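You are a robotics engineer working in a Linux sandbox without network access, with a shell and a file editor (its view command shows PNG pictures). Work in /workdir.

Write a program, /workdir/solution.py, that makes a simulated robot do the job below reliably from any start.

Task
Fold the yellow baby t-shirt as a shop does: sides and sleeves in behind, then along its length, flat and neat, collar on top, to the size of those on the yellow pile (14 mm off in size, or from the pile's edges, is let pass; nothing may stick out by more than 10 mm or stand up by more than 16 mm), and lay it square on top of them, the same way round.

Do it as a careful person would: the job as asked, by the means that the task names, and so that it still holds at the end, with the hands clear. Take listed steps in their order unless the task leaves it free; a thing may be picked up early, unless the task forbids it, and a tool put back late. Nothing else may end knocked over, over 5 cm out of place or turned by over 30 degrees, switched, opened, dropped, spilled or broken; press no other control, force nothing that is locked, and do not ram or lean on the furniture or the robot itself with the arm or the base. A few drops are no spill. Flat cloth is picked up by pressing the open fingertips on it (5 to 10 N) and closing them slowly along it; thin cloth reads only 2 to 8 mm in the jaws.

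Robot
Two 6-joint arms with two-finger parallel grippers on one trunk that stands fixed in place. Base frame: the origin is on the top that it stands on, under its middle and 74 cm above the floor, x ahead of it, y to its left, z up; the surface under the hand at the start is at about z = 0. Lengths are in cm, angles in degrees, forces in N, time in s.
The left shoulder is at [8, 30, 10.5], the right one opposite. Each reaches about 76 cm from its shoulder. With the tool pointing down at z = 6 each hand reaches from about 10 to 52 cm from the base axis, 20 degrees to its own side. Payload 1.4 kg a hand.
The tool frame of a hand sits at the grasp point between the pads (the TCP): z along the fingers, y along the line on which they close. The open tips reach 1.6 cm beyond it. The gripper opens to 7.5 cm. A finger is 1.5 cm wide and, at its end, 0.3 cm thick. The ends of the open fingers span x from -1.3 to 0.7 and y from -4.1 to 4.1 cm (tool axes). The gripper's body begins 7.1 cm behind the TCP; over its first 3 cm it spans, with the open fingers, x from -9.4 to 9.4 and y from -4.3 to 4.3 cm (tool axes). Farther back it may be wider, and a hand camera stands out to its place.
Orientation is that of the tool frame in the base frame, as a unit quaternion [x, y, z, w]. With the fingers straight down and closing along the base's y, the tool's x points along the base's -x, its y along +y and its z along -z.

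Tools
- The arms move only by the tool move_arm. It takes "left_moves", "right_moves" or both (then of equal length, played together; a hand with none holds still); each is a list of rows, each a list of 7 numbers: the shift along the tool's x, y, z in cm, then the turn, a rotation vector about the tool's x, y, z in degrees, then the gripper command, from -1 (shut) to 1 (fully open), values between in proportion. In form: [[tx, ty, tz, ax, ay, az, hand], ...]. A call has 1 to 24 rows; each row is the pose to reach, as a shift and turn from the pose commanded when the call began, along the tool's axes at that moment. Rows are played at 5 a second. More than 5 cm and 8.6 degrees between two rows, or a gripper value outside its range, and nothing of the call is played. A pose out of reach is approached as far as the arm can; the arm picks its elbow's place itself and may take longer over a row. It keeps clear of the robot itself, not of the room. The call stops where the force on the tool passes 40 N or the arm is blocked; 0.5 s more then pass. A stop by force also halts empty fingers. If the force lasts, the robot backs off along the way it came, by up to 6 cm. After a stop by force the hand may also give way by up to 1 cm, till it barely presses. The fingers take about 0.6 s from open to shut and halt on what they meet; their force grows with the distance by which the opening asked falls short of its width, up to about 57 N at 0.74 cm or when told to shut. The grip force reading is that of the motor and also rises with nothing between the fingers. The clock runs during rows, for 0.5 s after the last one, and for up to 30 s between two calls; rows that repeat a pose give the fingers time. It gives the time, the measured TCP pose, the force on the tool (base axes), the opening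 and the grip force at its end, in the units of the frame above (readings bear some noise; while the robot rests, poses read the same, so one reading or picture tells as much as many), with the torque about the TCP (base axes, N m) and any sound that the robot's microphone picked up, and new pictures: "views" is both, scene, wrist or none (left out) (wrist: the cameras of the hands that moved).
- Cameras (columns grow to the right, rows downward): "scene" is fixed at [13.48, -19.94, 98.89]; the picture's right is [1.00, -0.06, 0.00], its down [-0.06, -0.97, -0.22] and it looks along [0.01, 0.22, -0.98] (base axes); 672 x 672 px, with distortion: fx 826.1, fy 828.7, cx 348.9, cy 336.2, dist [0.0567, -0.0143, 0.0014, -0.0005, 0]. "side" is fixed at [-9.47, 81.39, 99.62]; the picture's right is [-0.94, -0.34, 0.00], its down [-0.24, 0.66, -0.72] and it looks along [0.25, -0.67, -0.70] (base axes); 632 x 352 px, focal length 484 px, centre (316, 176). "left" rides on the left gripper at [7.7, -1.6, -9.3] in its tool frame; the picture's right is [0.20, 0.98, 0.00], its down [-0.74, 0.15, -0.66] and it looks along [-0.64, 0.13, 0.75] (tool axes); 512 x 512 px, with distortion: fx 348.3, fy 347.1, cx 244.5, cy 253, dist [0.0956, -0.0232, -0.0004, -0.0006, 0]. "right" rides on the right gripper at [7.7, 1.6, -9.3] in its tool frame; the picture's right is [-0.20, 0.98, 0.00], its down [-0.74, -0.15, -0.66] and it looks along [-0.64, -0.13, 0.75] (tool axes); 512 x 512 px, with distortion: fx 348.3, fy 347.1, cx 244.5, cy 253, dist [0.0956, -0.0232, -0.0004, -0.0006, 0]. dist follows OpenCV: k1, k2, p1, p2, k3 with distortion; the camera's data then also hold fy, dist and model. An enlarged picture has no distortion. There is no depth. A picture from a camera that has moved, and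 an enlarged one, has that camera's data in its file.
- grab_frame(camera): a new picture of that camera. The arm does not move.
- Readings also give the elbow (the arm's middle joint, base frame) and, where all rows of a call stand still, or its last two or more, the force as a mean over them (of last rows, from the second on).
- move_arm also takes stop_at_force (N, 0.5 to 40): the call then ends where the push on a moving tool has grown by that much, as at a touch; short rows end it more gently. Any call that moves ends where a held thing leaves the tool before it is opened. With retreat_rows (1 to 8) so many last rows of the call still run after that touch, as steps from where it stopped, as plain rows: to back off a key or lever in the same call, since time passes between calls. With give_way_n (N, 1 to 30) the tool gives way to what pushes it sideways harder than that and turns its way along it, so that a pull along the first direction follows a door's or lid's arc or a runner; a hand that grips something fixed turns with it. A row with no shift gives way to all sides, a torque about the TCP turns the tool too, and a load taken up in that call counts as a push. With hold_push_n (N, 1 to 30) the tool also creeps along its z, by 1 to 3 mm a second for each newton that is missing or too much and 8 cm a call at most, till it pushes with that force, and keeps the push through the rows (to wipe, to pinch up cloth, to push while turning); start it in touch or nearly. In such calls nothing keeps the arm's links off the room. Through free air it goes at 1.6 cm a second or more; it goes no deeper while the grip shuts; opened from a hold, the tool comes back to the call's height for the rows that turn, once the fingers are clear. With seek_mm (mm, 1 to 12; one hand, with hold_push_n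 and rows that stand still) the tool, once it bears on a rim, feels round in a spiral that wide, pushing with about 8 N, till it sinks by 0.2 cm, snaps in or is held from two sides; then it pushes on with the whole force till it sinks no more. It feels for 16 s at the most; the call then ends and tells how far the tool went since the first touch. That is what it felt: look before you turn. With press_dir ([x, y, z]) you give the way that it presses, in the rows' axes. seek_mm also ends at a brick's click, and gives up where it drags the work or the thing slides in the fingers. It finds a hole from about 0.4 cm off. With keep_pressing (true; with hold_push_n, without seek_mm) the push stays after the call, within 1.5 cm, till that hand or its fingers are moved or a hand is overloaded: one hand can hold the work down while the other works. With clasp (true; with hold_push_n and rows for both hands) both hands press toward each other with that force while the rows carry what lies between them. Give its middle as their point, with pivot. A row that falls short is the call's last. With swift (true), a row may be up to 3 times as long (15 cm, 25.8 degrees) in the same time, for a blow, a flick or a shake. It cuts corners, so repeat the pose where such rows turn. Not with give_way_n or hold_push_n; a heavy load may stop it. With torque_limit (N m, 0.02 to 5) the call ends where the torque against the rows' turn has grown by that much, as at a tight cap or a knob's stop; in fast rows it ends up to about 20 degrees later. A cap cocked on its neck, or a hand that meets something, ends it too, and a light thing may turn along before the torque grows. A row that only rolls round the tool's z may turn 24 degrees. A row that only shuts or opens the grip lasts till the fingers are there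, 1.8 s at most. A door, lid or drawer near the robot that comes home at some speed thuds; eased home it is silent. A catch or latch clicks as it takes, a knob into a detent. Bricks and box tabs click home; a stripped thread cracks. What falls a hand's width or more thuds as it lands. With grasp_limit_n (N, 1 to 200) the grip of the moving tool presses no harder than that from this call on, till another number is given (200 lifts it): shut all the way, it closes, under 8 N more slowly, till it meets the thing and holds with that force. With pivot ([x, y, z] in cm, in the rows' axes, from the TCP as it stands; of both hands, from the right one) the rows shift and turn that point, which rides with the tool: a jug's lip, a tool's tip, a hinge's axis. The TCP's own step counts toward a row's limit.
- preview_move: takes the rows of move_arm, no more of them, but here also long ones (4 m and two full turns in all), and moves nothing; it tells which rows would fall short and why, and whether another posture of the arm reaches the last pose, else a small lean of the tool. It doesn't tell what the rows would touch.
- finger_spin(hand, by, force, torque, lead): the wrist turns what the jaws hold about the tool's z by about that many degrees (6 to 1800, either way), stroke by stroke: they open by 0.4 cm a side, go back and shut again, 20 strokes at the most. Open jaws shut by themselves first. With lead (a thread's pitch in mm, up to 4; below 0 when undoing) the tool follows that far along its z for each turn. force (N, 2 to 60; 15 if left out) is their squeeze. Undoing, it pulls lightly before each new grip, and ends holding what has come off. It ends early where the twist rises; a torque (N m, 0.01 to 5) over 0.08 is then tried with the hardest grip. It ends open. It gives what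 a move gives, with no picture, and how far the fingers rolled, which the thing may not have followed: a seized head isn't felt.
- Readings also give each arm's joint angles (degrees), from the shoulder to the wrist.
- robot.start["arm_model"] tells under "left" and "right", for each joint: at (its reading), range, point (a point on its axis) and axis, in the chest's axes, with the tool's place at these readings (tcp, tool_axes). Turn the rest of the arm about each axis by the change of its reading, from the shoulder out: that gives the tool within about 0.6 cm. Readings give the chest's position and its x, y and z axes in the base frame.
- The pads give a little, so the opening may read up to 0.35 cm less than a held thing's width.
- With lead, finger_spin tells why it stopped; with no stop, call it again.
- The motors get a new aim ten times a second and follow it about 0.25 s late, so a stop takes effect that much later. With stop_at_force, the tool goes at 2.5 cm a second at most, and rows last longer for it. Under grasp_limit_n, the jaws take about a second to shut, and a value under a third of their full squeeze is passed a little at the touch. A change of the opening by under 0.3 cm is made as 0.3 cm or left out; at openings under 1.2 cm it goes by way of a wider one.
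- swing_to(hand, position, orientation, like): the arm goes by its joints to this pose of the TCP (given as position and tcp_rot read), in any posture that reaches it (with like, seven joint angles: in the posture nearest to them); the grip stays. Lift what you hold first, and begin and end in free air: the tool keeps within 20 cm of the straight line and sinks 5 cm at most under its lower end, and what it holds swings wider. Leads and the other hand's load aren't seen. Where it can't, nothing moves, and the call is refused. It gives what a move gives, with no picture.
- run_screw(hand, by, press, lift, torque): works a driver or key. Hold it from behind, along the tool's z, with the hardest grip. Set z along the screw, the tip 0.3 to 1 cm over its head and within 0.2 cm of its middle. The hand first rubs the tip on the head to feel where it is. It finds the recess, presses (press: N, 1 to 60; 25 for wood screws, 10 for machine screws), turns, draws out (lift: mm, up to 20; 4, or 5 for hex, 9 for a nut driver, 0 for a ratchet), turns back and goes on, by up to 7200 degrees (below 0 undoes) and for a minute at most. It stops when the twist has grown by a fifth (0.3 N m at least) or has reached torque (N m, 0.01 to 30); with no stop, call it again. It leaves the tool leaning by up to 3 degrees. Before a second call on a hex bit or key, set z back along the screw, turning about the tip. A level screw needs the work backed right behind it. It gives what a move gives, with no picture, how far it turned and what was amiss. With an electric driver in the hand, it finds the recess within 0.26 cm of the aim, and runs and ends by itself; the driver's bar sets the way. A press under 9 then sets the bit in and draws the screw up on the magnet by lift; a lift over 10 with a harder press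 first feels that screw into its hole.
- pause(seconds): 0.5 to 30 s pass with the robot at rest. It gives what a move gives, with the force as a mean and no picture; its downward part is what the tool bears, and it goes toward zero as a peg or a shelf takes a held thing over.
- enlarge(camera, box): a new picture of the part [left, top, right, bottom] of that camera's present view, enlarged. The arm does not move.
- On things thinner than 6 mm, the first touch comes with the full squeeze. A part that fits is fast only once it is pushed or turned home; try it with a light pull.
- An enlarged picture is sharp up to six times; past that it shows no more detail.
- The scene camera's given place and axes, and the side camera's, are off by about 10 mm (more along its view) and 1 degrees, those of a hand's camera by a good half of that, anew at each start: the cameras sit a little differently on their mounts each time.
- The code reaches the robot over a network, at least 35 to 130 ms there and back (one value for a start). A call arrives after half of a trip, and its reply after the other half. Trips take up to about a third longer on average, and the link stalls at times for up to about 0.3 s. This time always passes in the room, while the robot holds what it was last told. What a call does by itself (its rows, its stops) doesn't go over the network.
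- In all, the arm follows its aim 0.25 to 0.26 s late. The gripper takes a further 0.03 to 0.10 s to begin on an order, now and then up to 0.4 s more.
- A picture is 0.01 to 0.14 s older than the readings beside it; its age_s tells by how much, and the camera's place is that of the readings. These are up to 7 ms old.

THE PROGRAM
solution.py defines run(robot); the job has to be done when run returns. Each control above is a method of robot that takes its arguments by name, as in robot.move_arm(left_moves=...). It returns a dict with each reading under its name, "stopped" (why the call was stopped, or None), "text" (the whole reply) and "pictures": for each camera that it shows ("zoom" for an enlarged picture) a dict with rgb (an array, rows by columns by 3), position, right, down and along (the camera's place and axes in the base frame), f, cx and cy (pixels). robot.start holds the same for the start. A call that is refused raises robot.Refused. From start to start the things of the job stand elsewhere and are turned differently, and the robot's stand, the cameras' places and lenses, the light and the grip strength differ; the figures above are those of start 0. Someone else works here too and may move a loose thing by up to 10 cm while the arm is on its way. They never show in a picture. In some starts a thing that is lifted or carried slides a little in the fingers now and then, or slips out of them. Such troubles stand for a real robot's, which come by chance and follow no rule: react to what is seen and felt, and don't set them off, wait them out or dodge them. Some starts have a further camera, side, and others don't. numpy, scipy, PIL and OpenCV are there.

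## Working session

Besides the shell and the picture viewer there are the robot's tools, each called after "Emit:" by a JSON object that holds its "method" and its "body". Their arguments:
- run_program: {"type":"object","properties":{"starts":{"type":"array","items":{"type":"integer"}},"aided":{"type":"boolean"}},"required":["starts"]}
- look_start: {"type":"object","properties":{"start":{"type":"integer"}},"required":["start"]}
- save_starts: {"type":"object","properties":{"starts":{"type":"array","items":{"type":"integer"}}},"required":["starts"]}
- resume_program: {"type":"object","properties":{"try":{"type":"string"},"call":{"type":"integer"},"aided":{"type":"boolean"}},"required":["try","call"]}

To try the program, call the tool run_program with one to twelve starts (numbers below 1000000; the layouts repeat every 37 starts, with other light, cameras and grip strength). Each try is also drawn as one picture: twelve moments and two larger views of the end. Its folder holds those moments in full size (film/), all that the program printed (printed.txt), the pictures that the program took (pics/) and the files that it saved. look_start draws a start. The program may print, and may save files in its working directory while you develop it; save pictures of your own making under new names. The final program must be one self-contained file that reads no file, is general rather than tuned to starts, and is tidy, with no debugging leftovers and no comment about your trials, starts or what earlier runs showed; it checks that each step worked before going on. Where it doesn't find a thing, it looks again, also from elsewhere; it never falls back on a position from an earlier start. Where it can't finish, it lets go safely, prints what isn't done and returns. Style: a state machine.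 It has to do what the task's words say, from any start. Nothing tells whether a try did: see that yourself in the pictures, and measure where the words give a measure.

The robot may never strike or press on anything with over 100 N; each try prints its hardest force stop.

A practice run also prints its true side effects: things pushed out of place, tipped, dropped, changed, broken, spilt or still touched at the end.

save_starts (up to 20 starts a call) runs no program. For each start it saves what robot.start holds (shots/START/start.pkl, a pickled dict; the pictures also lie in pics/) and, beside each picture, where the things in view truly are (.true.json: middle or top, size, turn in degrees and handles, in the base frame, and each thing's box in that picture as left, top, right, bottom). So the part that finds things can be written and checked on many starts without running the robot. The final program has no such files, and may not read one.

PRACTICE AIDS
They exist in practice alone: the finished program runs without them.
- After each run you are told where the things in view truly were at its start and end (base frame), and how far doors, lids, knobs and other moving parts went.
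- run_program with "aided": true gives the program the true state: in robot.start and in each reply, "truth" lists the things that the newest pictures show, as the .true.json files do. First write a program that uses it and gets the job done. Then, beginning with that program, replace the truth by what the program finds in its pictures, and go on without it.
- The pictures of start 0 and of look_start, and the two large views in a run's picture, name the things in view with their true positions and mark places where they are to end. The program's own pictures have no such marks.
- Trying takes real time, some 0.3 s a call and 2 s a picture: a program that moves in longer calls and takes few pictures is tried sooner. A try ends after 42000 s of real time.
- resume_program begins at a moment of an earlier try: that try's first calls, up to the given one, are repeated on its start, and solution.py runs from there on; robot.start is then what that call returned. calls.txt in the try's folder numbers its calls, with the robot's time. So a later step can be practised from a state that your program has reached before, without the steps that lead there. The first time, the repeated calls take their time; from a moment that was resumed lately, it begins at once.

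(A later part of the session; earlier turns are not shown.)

```bash
cd /workdir && cat src/job.py
```

```text
from hands import *

# ---------------------------------------------------------------- the job

SHIRT_LENGTH = 33.8
FLAT = Pattern(("hem", (0, 0), (12.5, 0)), ("side", (12.5, 0), (12.9, 19.7)), ("sleeve", (12.9, 19.7), (16.3, 19.3)),
               ("sleeve", (16.3, 19.3), (20.1, 25.2)), ("sleeve", (20.1, 25.2), (13.2, 29.6)),
               ("shoulder", (13.2, 29.6), (6.2, 32.1)), ("collar", (6.2, 32.1), (4.4, SHIRT_LENGTH)),
               ("collar", (4.4, SHIRT_LENGTH), (0, 32.8)))
BODY_ONLY = Pattern(("hem", (0, 0), (12.5, 0)), ("side", (12.5, 0), (12.8, 14)))
STRIP = Pattern(("hem", (0, 0), (8, 0)), ("side", (8, 0), (8, 31)), ("shoulder", (8, 31), (6.2, 32.1)),
                ("collar", (6.2, 32.1), (4.4, SHIRT_LENGTH)), ("collar", (4.4, SHIRT_LENGTH), (0, 32.8)))
FOLDED = Pattern(("crease", (0, -8.3), (6.5, -8.1)), ("side", (6.9, -7.4), (7.8, 5.6)),
                 ("shoulder", (7.6, 5.9), (4.4, 8.3)), ("neck", (4.4, 8.3), (0, 7.3)))
PACKET = Pattern(("crease", (0, -8.6), (7.6, -8.6)), ("side", (8, -8), (8, 6)), ("hem", (7.6, 7), (0, 7.8)))
PRINT_PLACE = (.6, -4.4)
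PACKET_HEIGHT = 2
SIDE_CREASE, HALF_WIDTH, HEM_SHORT, COLLAR_BEYOND, LEAN = 9.2, 8, 1.6, 4.3, 55
NEAR = np.arange(-30, 31, 10)
PATS = [(across * (-1) ** row, along) for row, along in enumerate((0, -3.3, -6.3, 3, 5.5)) for across in (2.7, -2.7)]
HEM_PATH = ((26, 22, HOLD, 16), (34, 37, LOOSE, 16), (34, 36.9, LOOSE, .2), (42, 37, LOOSE, 8), (42, 36.9, LOOSE, .1),
            (32, 29.5, LOOSE, 8), (21, 19, HOLD, 8), (11, 9, HOLD, 12), (4, 3.2, HOLD, 12))
SIDE_PATS = [(6.8, along) for along in (17, 22, 27)] + [(0, 27), (0, 23)] + [(-6.8, along) for along in (27, 22, 17)]
GRIP_BELOW, END_SLOPE, REST, SINK, AHEAD = 4.2, 28, 1.6, 1.2, 10
PILE_TURN = 1.5
SEARCH_PLACES = [(x, y) for x in (22, 40) for y in (0, 22, -22)]


def folded_shirt(shapes):
    """The frame of a shop-folded shirt on top of a pile, and the share of its outline that shows."""
    found = [(0, None)]
    for shape in shapes[:3]:
        shape = shape.top()
        duck = shape.print_frame()
        if duck is None or shape.area > 340:
            continue
        for turn in (0, 90, 180, 270):
            frame = FOLDED.fit(shape, duck.angle + turn + np.arange(-40, 41, 10))
            share = FOLDED.share(shape, frame, within=.9)
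            if distance(frame.local(duck.origin), PRINT_PLACE) < 2 and share > .75:
                found.append((share * np.mean(~look_up(shape.hidden, frame.point(*FOLDED.points.T))), frame))
    return max(found, key=lambda f: f[0])[::-1]


def reach_across(frame):
    """Half the extent of a pile along y."""
    return np.abs([frame.left[1], frame.up[1]]) @ PILE_HALF


class Job(Hands):
    """Each state looks, acts and returns the next state; None ends the job."""

    def __init__(self, robot):
        super().__init__(robot)
        self.home = self.place = self.edge = self.shape = self.frame = None
        self.open_sides = []

    # -------- finding things

    def find_pile(self, just_moved=False):
        """Look for the pile from above, and with the hands' cameras if too little of it shows."""
        self.park()
        shapes = Map([self.scene()], self.pile_top - .4).shapes()
        frame, shown = folded_shirt(shapes)
        if shown < .7:
            blobs = [s.centre for s in shapes if abs(s.centre[1]) > 15]
            guesses = [f.origin for f in (frame, self.pile) if f] + sorted(blobs, key=lambda b: -abs(b[1]))[:1]
            frame = self.search_pile(guesses + [np.array([25, y]) for y in (48, -48, 32, -32)])
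        if self.home is None:
            self.home = frame
        elif not just_moved and distance(frame.origin, self.pile.origin) > 3:
            self.home = Frame(self.home.origin + frame.origin - self.pile.origin,
                              self.home.angle + frame.angle - self.pile.angle)
        self.pile = frame

    def search_pile(self, guesses):
        for point in guesses:
            for _ in range(3):
                shapes = Map([self.overlook(point)], self.pile_top - .4).shapes()
                frame, _ = folded_shirt(shapes)
                near = [s.centre for s in shapes if distance(s.centre, point) < 20]
                if frame and distance(frame.origin, point) < 3.5:
                    return frame
                if not near:
                    break
                point = frame.origin if frame else near[0]
        raise Trouble("the pile is not found")

    def find_shirt(self, height=CLOTH_HEIGHT):
        """Look from above, and with the hands' cameras wherever the shirt goes out of that picture."""
        self.park()
        table = Map([self.scene().blank(self.pile, PILE_HALF + 1.2, PILE_HEIGHT)], height)
        looked = [self.pile.origin]
        while len(looked) < 6:
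            shape = next(iter(table.shapes()), None)
            places = SEARCH_PLACES if shape is None else (shape.outline + 3 * shape.outward)[~shape.seen]
            places = np.array([p for p in places if p[0] > 12 and min(distance(p, q) for q in looked) > 11])
            if len(places) < (1 if shape is None else 8):
                break
            near = np.linalg.norm(places[:, None] - places, axis=-1) < 10
            looked.append(places[near[np.argmax(near.sum(1))]].mean(0))
            view = self.overlook(looked[-1]).blank(self.pile, PILE_HALF + 2, PILE_HEIGHT)
            table.add(view if shape is None else register(view, at(looked[-1], 0), shape, 22, 3)[0])
        if not table.shapes():
            raise Trouble("the shirt is not found")
        return table.shapes()[0]

    def move_pile(self, target, turn=0):
        """Slide the whole pile, by a way that keeps clear of the arms' feet, and look where it has got to."""
        pile, self.pile = self.pile, None
        (x, y), way = pile.origin, [pile.origin, target]
        if abs(y) > 15 > abs(target[1]):
            way[1:1] = np.array([(max(x, 24), np.clip(y, -38, 38)), (24, 26 * np.sign(y)), (18, 11 * np.sign(y))]
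                                if target[0] < 23 else [(target[0] + 1, np.clip(y, -23, 23))])
        way[-1] = target + 1.5 * unit(target - way[-2])
        try:
            self.drag(way, PILE_HEIGHT - 1, PILE_TURN * turn)
        finally:
            self.pile = Frame(target, pile.angle)
        self.find_pile(just_moved=True)

    # -------- states

    def survey(self):
        """Find the pile and choose where the shirt is to lie face down, making room for its sleeves."""
        self.find_pile()
        self.toward_robot = self.home.up[0] < 0
        side = np.sign(self.pile.origin[1])
        room = abs(self.pile.origin[1]) - reach_across(self.pile)
        if room < 20.5:
            self.move_pile(self.pile.origin + [0, side * (23 - room)])
            return self.survey
        self.park()
        self.edge = min(Map([self.scene()], 0).far_edge(), 50)
        self.place = Frame((np.clip(self.edge - SHIRT_LENGTH - 2, 8, 10), side * min(room - 24, 0)), 0)
        return self.look_over

    def look_over(self):
        """Tell whether the shirt lies flat on its face, or with its hem straight and free, or neither."""
        shape = self.shape = self.find_shirt()
        face_up = shape.print_frame() is not None
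        frame = self.frame = FLAT.fit(shape, NEAR, ("hem", "side", "shoulder", "collar"))
        shares = [FLAT.share(shape, frame, (edge,), sign, 1.5) for edge in ("hem", "side", "shoulder", "collar")
                  for sign in (1, -1)]
        sleeves = [shape.reach(frame, sign, 15, 32) for sign in (1, -1)]
        if shape.area > 700: self.log("NOTE flat", round(min(shares), 1), np.round(sleeves, 1), round(shape.area))
        if not face_up and min(shares) > .6 and min(sleeves) > 17.8:
            self.open_sides = sorted(HANDS, key=lambda h: sleeves[HANDS.index(h)])
            return self.fold_side
        frame = self.frame = BODY_ONLY.fit(shape, 180 + NEAR)
        corners = shape.gaps(frame.point(np.array([12.2, -12.2]), np.zeros(2)))
        if shape.area > 420: self.log("NOTE rect", round(BODY_ONLY.share(shape, frame), 2), corners.round(1))
        if shape.area > 420 and BODY_ONLY.share(shape, frame) > .9 and corners.max() < 1.3:
            return self.turn_over
        return self.spread

    def spread(self):
        """Lift the shirt by its cuffs and lay it out face up, hem away from the robot, its collar part under it."""
        shape, middle = self.shape, np.array([27, self.place.origin[1]])
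        front = shape.print_frame() or Frame(shape.centre, 180)
        cuffs, grips, paths = dict(zip(HANDS, shape.both_cuffs(front)[::-1])), {}, {}
        askew = wrap(90 - bearing(cuffs["left"][1] - cuffs["right"][1]))
        for hand, (_, corner, end, side) in cuffs.items():
            grip = grips[hand] = Grip(corner + 1.3 * end, side, 2.2)
            y, stop = middle[1] + 18.2 * SIDE[hand], min(self.edge, 45) - 23
            top, turn = np.array([stop + 14, y]), wrap(-90 * SIDE[hand] - grip.jaws)
            jaws = grip.jaws + turn
            paths[hand] = grip.approach() + [
                Stop(at(grip.held, 5), grip.jaws, HOLD), Stop(at((grip.held + top) / 2, 15), jaws - turn / 2, LOOSE),
                Stop(at(top, 31), jaws, LOOSE), Stop((stop + 28, y, 30), jaws, LOOSE, speed=14),
                Stop((stop + 28, y, 29.9), jaws, LOOSE, speed=.2),
                Stop((stop + 13.8, y, 13), jaws, HOLD, speed=14), Stop((stop + 2.5, y, 3), jaws, HOLD, speed=14),
                Stop((stop, y, 1.3), jaws, HOLD, (0, -15 * SIDE[hand]), speed=12)]
            paths[hand] += leaving(paths[hand][-1], np.array([0, SIDE[hand]]))
        plan = self.plan(paths) if abs(askew) < 35 else None
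        if plan is None or plan.clash > -.3 or plan.cost > 100:
            self.drag([shape.centre, middle], 0, np.clip(1.15 * askew, -130, 130))
        else:
            self.let_go(self.take(paths, grips, shape), 2.5)
        return self.look_over

    def turn_over(self):
        """Lift the shirt by its hem and lay it face down, drawing it toward the robot."""
        shape, body, grips, paths = self.shape, self.frame, {}, {}
        hem = np.array([shape.edge(body.point(across, 6), -body.up) for across in np.arange(-13, 13.1, .2)])
        straight = hem[np.abs(body.local(hem)[:, 1]) < .8]
        for hand in HANDS:
            end = straight[np.argmax(SIDE[hand] * straight[:, 1])] - 1.3 * body.side(hand) * body.left
            grips[hand] = Grip(shape.edge(end + 3 * body.up, -body.up), body.up)
        half = distance(grips["left"].point, grips["right"].point) / 2 + 1.3
        for hand, grip in grips.items():
            across, jaws = SIDE[hand] * half, grip.jaws + wrap(-body.angle, 180)
            paths[hand] = grip.approach() + [Stop(at(grip.held + body.up, 7), grip.jaws, HOLD, speed=16)] + [
                Stop(at(self.place.point(across, along), height), jaws, firm, speed=speed)
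                for along, height, firm, speed in HEM_PATH]
            paths[hand].append(Stop(at(self.place.point(across - .3 * SIDE[hand], 1), 1.2), jaws, HOLD, (10, 0), 10))
            paths[hand] += leaving(paths[hand][-1], -self.place.up)
        self.let_go(self.take(paths, grips, shape))
        return self.look_over

    def flip(self, hand, point, crease, rise, ahead=0, swing=0):
        """Take a point of a side's edge and lay it over a crease along the shirt."""
        frame = self.frame
        grip, (across, along) = Grip(point, -SIDE[hand] * frame.left), frame.local(point)
        target = frame.point(2 * SIDE[hand] * crease - across, along + ahead)
        way = unit(target - point)
        path = grip.approach() + arc(point + .8 * way, target - .8 * way, grip.jaws, rise, 1, swing * frame.up, 15)
        self.let_go(self.take({hand: path + leaving(path[-1], way)}, {hand: grip}, self.shape))

    def fold_side(self):
        """Fold one side and its sleeve onto the back, by the cuff."""
        hand, crease = self.open_sides[0], SIDE_CREASE
        if len(self.open_sides) == 1:
            crease += np.clip(HALF_WIDTH - self.shape.reach(self.frame, -SIDE[hand], 16, 28), -1, 1)
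        self.flip(hand, self.shape.farthest(SIDE[hand] * self.frame.left), crease, 1.1, ahead=2.2, swing=-3.3)
        self.open_sides.pop(0)
        return self.check_sides

    def check_sides(self):
        """Measure how far the folded sides reach."""
        shape = self.shape = self.find_shirt(.7)
        if self.open_sides:
            self.frame = FLAT.fit(shape, NEAR, ("hem", "side", "shoulder", "collar"), SIDE[self.open_sides[0]])
        else:
            self.frame = STRIP.fit(shape, NEAR)
        for hand in set(HANDS) - set(self.open_sides):
            self.log("NOTE", hand[0], np.round([shape.reach(self.frame, SIDE[hand], a, a + 5) for a in (0, 8, 16, 21, 26)], 1))
        return self.fold_side if self.open_sides else self.press_sides

    def press_sides(self):
        """Pat the side folds and the sleeves down, so that they keep their place."""
        self.dab(self.frame, SIDE_PATS, 0, 2.6)
        return self.fold_length

    def fold_length(self):
        """Take the hem by both sides and lay it on the shoulders."""
        shape = self.shape = self.find_shirt(.7)
        strip = STRIP.fit(shape, NEAR)
        top = strip.local(shape.outline)[:, 1].max()
        grips, paths = side_scoops(shape, strip, 2, 1.8, 4), {}
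        half = distance(grips["left"].shut, grips["right"].shut) / 2
        for hand, grip in grips.items():
            end = strip.point(SIDE[hand] * min(half, 6.4), top - HEM_SHORT - 2)
            paths[hand] = grip.approach(2.5) + [Stop(at(grip.shut, 1), grip.jaws, STEADY, grip.lean, speed=9)]
            paths[hand] += arc(grip.shut, end, grip.jaws, .6, 2.6, lean=LEAN * grip.inward, roll=180 * SIDE[hand])
            paths[hand] += leaving(paths[hand][-1], -2.2 * grip.inward)
        self.let_go(self.take(paths, grips, shape, thin=False))
        self.frame = strip.shifted(0, top - PILE_HALF[1])
        return self.press

    def find_packet(self):
        """The frame in the middle of the folded shirt, and its half sizes."""
        shape = self.shape = self.find_shirt(PACKET_HEIGHT - .5)
        frame = PACKET.fit(shape, self.frame.angle + np.arange(-40, 41, 10))
        outline = frame.local(shape.outline)
        low, high = outline.min(0), outline.max(0)
        self.frame = frame.shifted(*(low + high) / 2)
        self.log("NOTE K", (high - low).round(1), round(self.frame.angle))
        return self.frame, (high - low) / 2

    def press(self):
        """Pat the folds down."""
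        packet, _ = self.find_packet()
        self.dab(packet, PATS, 0, WIDE)
        return self.turn_packet

    def stations(self):
        """Where the folded shirt and the pile are to lie, in line and crease to crease, for turning it over."""
        side = np.sign(self.home.origin[1])
        if self.toward_robot:
            return Frame((37, -9 * side), 0), Frame((18, 0), 180)
        return Frame((17.5, 0), 180), Frame((37.5, 0), 0)

    def turn_packet(self):
        """Slide the folded shirt to its station."""
        packet, goal = self.find_packet()[0], self.stations()[0]
        turn = wrap(goal.angle - packet.angle)
        if abs(turn) < 8 and distance(packet.origin, goal.origin) < 2:
            return self.fetch_pile
        if abs(turn) > 100:
            turn, goal = turn / 2, Frame((28, 0), 0)
        self.drag([packet.origin, goal.origin], .2, 1.05 * turn)
        self.frame = Frame(goal.origin, packet.angle + turn)
        return self.turn_packet

    def fetch_pile(self):
        """Slide the pile to its station."""
        self.find_pile()
        goal = self.stations()[1]
        turn = wrap(goal.angle - self.pile.angle, 180)
        if distance(self.pile.origin, goal.origin) < 2 and abs(turn) < 7:
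            return self.stack
        self.move_pile(goal.origin, turn)
        return self.fetch_pile

    def stack(self):
        """Lift the folded shirt by its shoulders and hem together, and turn it over onto the pile."""
        packet, half = self.find_packet()
        goal = self.pile.shifted(0, 0, wrap(packet.angle - self.pile.angle) - wrap(packet.angle - self.pile.angle, 180))
        grips, paths = side_scoops(self.shape, packet, half[1] - GRIP_BELOW, 3, 6, FLIP_SKEW), {}
        slopes = [90 - SCOOP_LEAN, 15 if self.toward_robot else -10, -END_SLOPE]
        for hand, grip in grips.items():
            across, along = packet.local(grip.shut)
            drop, top = along + half[1], PILE_HEIGHT + REST
            lift = [(packet, drop * heading(raised) + [-half[1], 1], raised, 12) for raised in (0, 30, 60)]
            carry = [(packet, (-half[1] + 1, top + drop), 90, 12), (goal, (half[1] - .5, top + drop), 90, 10)]
            lay = [(goal, drop * heading(raised) + [half[1], top - SINK * np.sin(np.radians(raised))], min(raised + AHEAD, 180), 7)
                   for raised in (100, 120, 140, 160, 180)]
            paths[hand] = grip.approach(2.5) + [
                tipped(frame, across, *place, raised, np.interp(raised, [0, 90, 180], slopes), speed)
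                for frame, place, raised, speed in lift + carry + lay]
            paths[hand] += leaving(paths[hand][-1], -3.5 * unit(paths[hand][-1].lean))
        self.let_go(self.take(paths, grips, self.shape, thin=False), 2.2)
        self.pile_top = PILE_HEIGHT + PACKET_HEIGHT
        return self.check_stack

    def check_stack(self):
        self.park()
        return self.smooth

    def smooth(self):
        """Pat down what the fingers have raised."""
        self.dab(self.pile, PATS, PILE_HEIGHT, WIDE)
        return self.put_back

    def put_back(self):
        """Slide the pile back to its place."""
        turn = wrap(self.home.angle - self.pile.angle)
        if distance(self.pile.origin, self.home.origin) < 2 and abs(turn) < 15:
            self.park()
            return None
        self.move_pile(self.home.origin, turn)
        return self.put_back
```

```bash
cd /workdir && cat src/vision.py
```

```text
from motion import *

# ---------------------------------------------------------------- pictures

UNSEEN, TABLE, CLOTH, OTHER_THING, GREY = range(5)
FINGER_POINT = np.array([.6, .15, 1.6])
CLOTH_HEIGHT = .4


def colour_labels(rgb):
    """Sort pixels by their hue, with the wood of the table as the colour reference."""
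    smooth = cv2.GaussianBlur(rgb.astype(np.float32), (0, 0), 1)
    red, green, blue = np.log(smooth + 4).transpose(2, 0, 1)
    cold, warm = green - red, green - blue
    dim = smooth.max(2) < .42 * np.percentile(smooth.max(2), 75)
    off_wood = cold + .45 * warm + .075
    wood = ~dim & (cold < -.1) & (warm > .1) & (warm < .55) & (np.abs(off_wood) < .13)
    wood_warm = .3
    if wood.mean() > .05:
        off_wood, wood_warm = off_wood - np.median(off_wood[wood]), np.median(warm[wood])
    labels = np.full(cold.shape, OTHER_THING, np.uint8)
    labels[(warm > .05) & (off_wood > -.08) & ((off_wood < .065) | (cold < -.14))] = TABLE
    labels[(np.hypot(cold, warm) < .13) | dim] = GREY
    labels[(warm > .37 + wood_warm / 2) & (off_wood > .1) & (cold < -.06) & (smooth.max(2) > 30)] = CLOTH
    return labels


class View:
    """A picture with its camera."""

    def __init__(self, picture):
        self.rgb, self.position = picture["rgb"], np.array(picture["position"], float)
        self.axes = np.array([picture["right"], picture["down"], picture["along"]], float)
        self.lens = np.array([[picture["f"], 0, picture["cx"]], [0, picture.get("fy", picture["f"]), picture["cy"]],
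                              [0, 0, 1]], float)
        self.dist = np.array(picture.get("dist", np.zeros(5)), float)
        self.labels = colour_labels(self.rgb)

    def moved(self, change, pivot=None):
        """The view with its camera shifted (cm) and turned (degrees) about a point."""
        other, turn = copy.copy(self), Rotation.from_rotvec(change[3:], degrees=True)
        pivot = self.position if pivot is None else pivot
        other.position, other.axes = pivot + turn.apply(self.position - pivot) + change[:3], turn.apply(self.axes)
        return other

    def blank(self, frame, half, height):
        """Leave out what a box standing on the table covers in the picture."""
        steps = np.linspace(-1, 1, 9)
        across, along, up = (a.ravel() for a in np.meshgrid(steps * half[0], steps * half[1], (0, height)))
        points = np.c_[frame.point(across, along), up]
        points = points[(points - self.position) @ self.axes[2] > 2]
        if len(points):
            hull = cv2.convexHull(np.clip(self.pixels(points), -2000, 2000).astype(np.int32))
            cv2.fillConvexPoly(self.labels, hull, GREY)
        return self

    def blank_balls(self, centres, radii):
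        for centre, radius in zip(centres, radii):
            depth = (centre - self.position) @ self.axes[2]
            if depth > radius:
                cv2.circle(self.labels, np.clip(self.pixels(centre), -5000, 5000).astype(int).tolist(),
                           int(self.lens[0, 0] * radius / depth), GREY, -1)

    def sees(self, points):
        pixels = self.pixels(points)
        return np.all((pixels > 0) & (pixels < self.rgb.shape[1::-1]))

    def pixels(self, points):
        local = (points - self.position) @ self.axes.T
        flat = local[..., :2] / np.maximum(local[..., 2:], 1e-3)
        square = np.minimum((flat ** 2).sum(-1, keepdims=True), 2)
        flat = flat * (1 + self.dist[0] * square + self.dist[1] * square ** 2)
        return flat * np.diag(self.lens)[:2] + self.lens[:2, 2]

    def rays(self, pixels):
        flat = cv2.undistortPoints(np.array(pixels, float).reshape(-1, 1, 2), self.lens, self.dist)[:, 0]
        return np.c_[flat, np.ones(len(flat))]

    def ground(self, rays, height):
        """Where rays meet a level plane."""
        rays = rays @ self.axes
        return self.position[:2] + rays[:, :2] * (height - self.position[2]) / np.minimum(rays[:, 2:], -.05)


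def footprint():
    """Points and outward normals on the outlines of the robot's pole foot and arm plates."""
    marks = [(*at(5.2 * way - [.1, 0], .6), *way) for way in heading(np.arange(-110, 111, 10))]
    for sign in (1, -1):
        for end in (9.96, -9.96):
            marks += [(6 + x, sign * 30 + end, .2, 0, np.sign(end)) for x in np.linspace(-2.5, 2.5, 9)]
            marks += [(6 + 3.4 * x, sign * 30 + share * end, .2, x, 0)
                      for x in (1, -1) for share in np.linspace(.55, .9, 6)]
    marks = np.array(marks)
    return marks[:, :3], np.c_[marks[:, 3:], np.zeros(len(marks))]


class Calibration:
    """The scene camera's true place, told by where the robot's own feet show in its picture."""

    def __init__(self, picture):
        given = View(picture)
        grey = ndimage.binary_closing(given.labels == GREY, iterations=4, border_value=1)
        self.gap = np.where(grey, .5 - ndimage.distance_transform_edt(grey), ndimage.distance_transform_edt(~grey) - .5)
        marks, normals = footprint()
        shifts = np.stack(np.meshgrid(*[np.arange(-6, 6.1, .3)] * 2, [0]), -1).reshape(-1, 1, 3)

        def on_edge(view, points):
            return (self.gaps(view, points + .8 * normals) > 0) & (self.gaps(view, points - .8 * normals) < 0)

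        self.change = np.r_[shifts[np.argmax(on_edge(given, marks - shifts).sum(1)), 0], 0, 0, 0]
        for _ in range(3):
            shown = marks[on_edge(given.moved(self.change), marks)]
            self.change = optimize.least_squares(lambda change: np.r_[
                np.arcsinh(self.gaps(given.moved(change), shown)) / 2, change / [1.2, 1.2, 3, 1.2, 1.2, 1.2]],
                self.change).x

    def gaps(self, view, points):
        """Pixels from the edge of something grey, below zero on it."""
        pixels = np.moveaxis(view.pixels(points)[..., ::-1], -1, 0)
        return ndimage.map_coordinates(self.gap, pixels, order=1)

    def view(self, picture):
        return View(picture).moved(self.change)


def fingertip_pixel(view, expected):
    """The point of the dark finger that reaches up into a wrist picture near the expected pixel."""
    left, top = np.maximum(np.round(expected).astype(int) - [45, 45], 0)
    patch = cv2.GaussianBlur(view.rgb[top:top + 130, left:left + 90].max(2), (0, 0), 1)
    dark = patch < (np.percentile(patch[:40], 30) + np.percentile(patch[90:], 15)) / 2
    parts = ndimage.label(dark)[0]
    rows, columns = np.nonzero(parts == np.argmax(np.bincount(parts[-1], minlength=2)[1:]) + 1)
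    if len(rows) < 400 or rows.min() < 3:
        return None
    return np.array([left + columns[rows <= rows.min() + 2].mean(), top + rows.min()])


def mount_error(view, position, rotation, opening):
    """How far a wrist camera sits from its given place, in its own axes, told by the fingertips."""
    tips = position + rotation.apply((FINGER_POINT + [0, opening / 2, 0]) * [[1, 1, 1], [1, -1, 1]])
    seen = [fingertip_pixel(view, pixel) for pixel in view.pixels(tips)]
    if any(pixel is None for pixel in seen):
        return None
    fit = optimize.least_squares(lambda shift: np.r_[
        (view.pixels(tips - shift @ view.axes) - seen).ravel() / 2, shift / .6], np.zeros(3))
    return fit.x if fit.cost < 15 else None


# ---------------------------------------------------------------- the table from above

CELL = .2
GRID = np.stack(np.meshgrid(np.arange(-8, 64, CELL), np.arange(-68, 68, CELL), indexing="ij"), -1)


def cells(points):
    return np.moveaxis((np.asarray(points)[..., :2] - GRID[0, 0]) / CELL, -1, 0)


def look_up(grid, points, order=0):
    return ndimage.map_coordinates(grid, cells(points), order=order, mode="nearest")


def disc(radius):
    return cv2.getStructuringElement(cv2.MORPH_ELLIPSE, (2 * round(radius / CELL) + 1,) * 2)


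def grown(mask, radius):
    return cv2.dilate(mask.astype(np.uint8), disc(radius)) > 0


def shrunk(mask, radius):
    return ~grown(~mask, radius)


class Map:
    """Labels and colours on a level plane; each view fills in what is still hidden."""

    def __init__(self, views, height=CLOTH_HEIGHT):
        self.height, self.labels = height, np.full(GRID.shape[:2], UNSEEN, np.uint8)
        self.rgb, self.view = np.zeros((*GRID.shape[:2], 3), np.uint8), views[0]
        for view in views:
            self.add(view)

    def add(self, view):
        points = np.dstack([GRID, np.full(GRID.shape[:2], self.height)])
        pixels = view.pixels(points).astype(np.float32)
        labels = cv2.remap(view.labels, pixels, None, cv2.INTER_NEAREST)
        labels[np.linalg.norm(GRID - view.position[:2], axis=-1) > 2.2 * (view.position[2] - self.height)] = UNSEEN
        hidden = grown(shrunk(np.isin(self.labels, (UNSEEN, GREY)), 2.5), 3)
        fill = (self.labels == UNSEEN) | (hidden & ~np.isin(labels, (UNSEEN, GREY)))
        self.labels[fill] = labels[fill]
        self.rgb[fill] = cv2.remap(view.rgb, pixels, None, cv2.INTER_LINEAR)[fill]

    def far_edge(self):
        """How far ahead the table is seen to end; endless where the picture ends first."""
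        middle = self.labels[:, np.abs(GRID[0, :, 1]) < 20]
        seen, top = (middle != UNSEEN).mean(1), np.isin(middle, (TABLE, CLOTH)).mean(1)
        beyond = (GRID[:, 0, 0] > 35) & (seen > .2) & (top < .3 * seen)
        return GRID[np.argmax(beyond), 0, 0] if beyond.any() else np.inf

    def shapes(self):
        """The pieces of yellow cloth, largest first; a print on them counts as cloth."""
        cloth = grown(shrunk(self.labels == CLOTH, .2), .2)
        plain = grown(shrunk((self.labels == TABLE) & ~grown(cloth, .2), .4), .6)
        if not cloth.any():
            return []
        plain |= self.rgb.max(2) < .6 * np.median(self.rgb.max(2)[cloth])
        parts, count = ndimage.label(~plain & ~cloth)
        small = np.bincount(parts.ravel()) * CELL ** 2 < 70
        prints = small[parts] & shrunk(grown(cloth, 4), 4)
        parts, count = ndimage.label(ndimage.binary_fill_holes(cloth | grown(shrunk(prints, .2), .4) & ~plain))
        areas = np.bincount(parts.ravel()) * CELL ** 2
        return [Shape(parts == i, self) for i in np.argsort(-areas[1:]) + 1 if areas[i] > 60]


class Shape:
    """One piece of cloth on a map."""

    def __init__(self, mask, table):
        self.mask, self.map = mask, table
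        self.area, self.centre = mask.sum() * CELL ** 2, GRID[mask].mean(0)
        self.gap = cv2.GaussianBlur(CELL * np.where(mask, .5 - ndimage.distance_transform_edt(mask),
                                                    ndimage.distance_transform_edt(~mask) - .5), (0, 0), 1)
        contour = max(cv2.findContours(mask.astype(np.uint8), cv2.RETR_EXTERNAL, cv2.CHAIN_APPROX_NONE)[0], key=len)
        ring = ndimage.gaussian_filter1d(GRID[contour[:, 0, 1], contour[:, 0, 0]], 1.5, axis=0, mode="wrap")
        along = np.r_[0, np.cumsum(np.linalg.norm(np.diff(ring, axis=0), axis=1))]
        ring = np.array([np.interp(np.arange(0, along[-1], .25), along, column) for column in ring.T]).T
        tangent = bearing(np.roll(ring, -2, 0) - np.roll(ring, 2, 0))
        self.outward = heading(tangent - 90)
        self.outline = ring + CELL / 2 * self.outward
        self.hidden = grown(shrunk(np.isin(table.labels, (UNSEEN, GREY)) & ~mask, .6), 1.2)
        self.seen = ~look_up(self.hidden, self.outline)

    def gaps(self, points):
        """Distance outside the outline; below zero inside."""
        return look_up(self.gap, points, 1)

    def farthest(self, direction):
        return self.outline[np.argmax(self.outline @ direction)]

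    def edge(self, start, direction):
        """Where a line from inside leaves the cloth."""
        line = start + np.arange(0, 30, .05)[:, None] * direction
        inside = np.flatnonzero(self.gaps(line) < 0)
        return line[inside[-1] if len(inside) else 0]

    def reach(self, frame, sign, low, high):
        """How far out the cloth goes to one side of a frame, between two places along it."""
        across, along = frame.local(self.outline).T
        return (sign * across[(along > low) & (along < high)]).max(initial=0)

    def top(self):
        """The top of a stack, without the sides that the camera sees below it."""
        eye = self.map.view.position
        foot = GRID + (eye[:2] - GRID) * (self.map.height - 1) / (eye[2] - 1)
        mask = self.mask & look_up(self.mask | self.hidden, foot)
        return Shape(mask, self.map) if mask.sum() > .3 * self.mask.sum() else self

    def print_frame(self):
        """Where the print shows, and which way is up by it: the duck sits above blue waves."""
        red, green, blue = np.log(self.map.rgb + 4.).transpose(2, 0, 1)
        spots = shrunk(self.mask, .4) & (green > np.median(green[self.mask]) - .5)
        pale = spots & (green - blue < .45 * np.median((green - blue)[self.mask]))
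        white = shrunk(pale & (green > np.median(green[self.mask]) + .08), .2)
        waves = pale & (green < np.median(green[self.mask]) + .05) & (red - green < .04) & ~grown(white, .6)
        if white.sum() * CELL ** 2 < .5:
            return None
        centre = GRID[white].mean(0)
        below = GRID[waves].mean(0) if waves.sum() * CELL ** 2 > .3 else self.centre
        return Frame(centre, bearing(centre - below))

    def straight_run(self, start, step, longest=10):
        """How far the outline goes on straight from one of its points."""
        points = np.take(self.outline, start + step * np.arange(2, 4 * longest + 1), axis=0, mode="wrap")
        for count in range(4, len(points)):
            if np.abs((points[:count] - points[0]) @ heading(bearing(points[count] - points[0]) + 90)).max() > .5:
                break
        return (count + 2) / 4

    def cuffs(self):
        """Corners with a stitch line along a short end and a long straight side: (score, corner, end, side)."""
        ring, shade = self.outline, np.log(self.map.rgb[..., :2].sum(2) + 10.)
        bend = wrap(bearing(np.roll(ring, -6, 0) - ring) - bearing(ring - np.roll(ring, 6, 0)))
        found = []
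        for i in np.flatnonzero((bend == ndimage.maximum_filter1d(bend, 11, mode="wrap")) & (bend > 40) & self.seen):
            for step in (1, -1):
                end, side = (unit(ring[(i + far) % len(ring)] - ring[(i + near) % len(ring)])
                             for near, far in ((2 * step, 9 * step), (-2 * step, -14 * step)))
                inward = heading(bearing(end) + 90 * step)
                depths, runs = np.meshgrid(np.arange(.5, 2.6, .1), np.arange(.4, 2.2, .2))
                valley = 0
                for skew in (-.25, 0, .25):
                    spots = (ring[(i + 2 * step) % len(ring)] + runs[..., None] * end
                             + (depths + skew * (runs - 1.3))[..., None] * inward)
                    profile = look_up(shade, spots, 1)
                    dips = np.minimum(profile[:, :-8], profile[:, 8:]) - profile[:, 4:-4]
                    valley = max(valley, np.percentile(dips, 25, axis=0).max())
                score = ((.2 + min(valley / .06, 1)) * (min(self.straight_run(i, -step), 8) / 8) ** 2
                         * (1 if self.straight_run(i, step) < 9 else .3) * (1 if abs(end @ side) < .6 else .3))
                found.append((score, ring[i], end, side))
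        return found

    def both_cuffs(self, frame):
        """The likeliest cuff far out on each side of a frame, its left one first."""
        found, pair = self.cuffs(), []
        for sign in (1, -1):
            widest = (sign * frame.local(self.outline)[:, 0]).max()
            pair.append(max(found, key=lambda c: (c[0] + .1) * np.exp((sign * frame.local(c[1])[0] - widest) / 4)))
        return pair


# ---------------------------------------------------------------- fitting outlines

class Pattern:
    """A symmetric outline, from named edges of its left half that run from the hem to the collar."""

    def __init__(self, *edges):
        points, normals, names = [], [], []
        for name, start, end in edges:
            count = max(2, round(distance(start, end) / .8))
            points += list(np.linspace(start, end, 2 * count + 1)[1::2])
            normals += [heading(bearing(np.subtract(end, start)) - 90)] * count
            names += [name] * count
        self.points, self.normals = (np.vstack([half, np.multiply(half, [-1, 1])]) for half in (points, normals))
        self.names = np.array(names * 2)

    def misses(self, shape, frame):
        """How far each point of the pattern lies outside the cloth."""
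        return shape.gaps(frame.point(*self.points.T))

    def fit(self, shape, angles=np.arange(0, 360, 10), trusted=None, side=0):
        """The frame in which the pattern, or its trusted edges, best matches the cloth."""
        use = np.isin(self.names, trusted or self.names) & (side * self.points[:, 0] >= -5)
        points, normals = self.points[use], self.normals[use]
        shifts = np.stack(np.meshgrid(*[np.arange(-12, 12.1, 1.2)] * 2), -1).reshape(-1, 1, 2)
        trials = []
        for angle in angles:
            frame = Frame(shape.centre, angle)
            frame = Frame(frame.point(*-self.points.mean(0)), angle)
            outer, inner = (frame.point(*(points + depth * normals)[::2].T) + shifts for depth in (1, -1))
            miss = np.abs(look_up(shape.gap, outer) - 1) + np.abs(look_up(shape.gap, inner) + 1)
            cost = np.where(look_up(shape.hidden, outer), 2, np.minimum(miss, 4)).mean(1)
            trials.append((cost.min(), *(frame.origin + shifts[np.argmin(cost), 0]), angle))

        def misses(pose):
            spots = Frame(pose[:2], pose[2]).point(*points.T)
            return np.r_[np.where(look_up(shape.hidden, spots), .6, shape.gaps(spots)), (pose - guess) / 30]

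        fits = []
        for _, *guess in sorted(trials)[:3]:
            pose = np.array(guess)
            for scale in (1, .4):
                fit = optimize.least_squares(misses, pose, loss="cauchy", f_scale=scale, x_scale=[1, 1, 4])
                pose = fit.x
            fits.append((fit.cost, *pose))
        _, x, y, angle = min(fits)
        return Frame((x, y), angle)

    def share(self, shape, frame, names=None, side=0, within=1.3):
        """The share of the visible points of some edges that lie on the outline."""
        use = np.isin(self.names, names or self.names) & (side * self.points[:, 0] >= 0)
        use &= ~look_up(shape.hidden, frame.point(*self.points.T))
        return np.mean(np.abs(self.misses(shape, frame)[use]) < within) if use.any() else 0


def register(view, tip, shape, reach, search):
    """Lay a wrist view over a shape: the corrected view, its shift at the fingertips, and how well it fits."""
    height = shape.map.height
    cloth = ndimage.binary_fill_holes(cv2.morphologyEx((view.labels == CLOTH).astype(np.uint8), cv2.MORPH_OPEN,
                                                       np.ones((5, 5), np.uint8)))
    bare = cv2.erode(((view.labels != GREY) & ~cloth).astype(np.uint8), np.ones((7, 7), np.uint8)) > 0
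    edge = cloth & ~ndimage.binary_erosion(cloth, border_value=1) & ndimage.binary_dilation(bare, iterations=7)
    lattice = np.zeros_like(cloth)
    lattice[4::9, 4::9] = True

    def rays_of(mask, every=1):
        pixels = np.argwhere(mask)[::every, ::-1]
        rays = view.rays(pixels) if len(pixels) else np.zeros((0, 3))
        return rays[np.linalg.norm(view.ground(rays, height) - tip[:2], axis=1) < reach]

    edges, inside, outside = rays_of(edge, 3), rays_of(cloth & lattice), rays_of(bare & lattice)
    if len(edges) < 20:
        return view, np.zeros(2), 0
    shifts = np.stack(np.meshgrid(*[np.arange(-search, search + .1, .5)] * 2), -1).reshape(-1, 1, 2)
    cost = .01 * (shifts[:, 0] ** 2).sum(1) / search
    for rays, low, high, sign in ((edges, -1.5, 1.5, 1), (inside, 0, 1.5, 1), (outside, -1.5, 0, 1)):
        if len(rays):
            spots = view.ground(rays, height) + shifts
            miss = np.abs(np.clip(look_up(shape.gap, spots), low, high))
            cost = cost + np.where(look_up(shape.hidden, spots), .4 * (low < 0 < high), miss).mean(1)
    change = np.r_[shifts[np.argmin(cost), 0], 0, 0, 0, 0]
    guess, spread = change.copy(), np.array([1, 1, .4, 3, 3, 3])
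    edges = edges[~look_up(shape.hidden, view.moved(change, tip).ground(edges, height))]
    if len(edges) < 20:
        return view, np.zeros(2), 0
    weights = np.sqrt(40 / len(edges))

    def misses(change):
        return shape.gaps(view.moved(change, tip).ground(edges, height))

    for scale in (.8, .3):
        change = optimize.least_squares(lambda c: np.r_[
            weights * np.sign(misses(c)) * np.sqrt(np.log1p((misses(c) / scale) ** 2)), (c - guess) / spread],
            change, x_scale=spread).x
    return view.moved(change, tip), change[:2], np.mean(np.abs(misses(change)) < .4)
```

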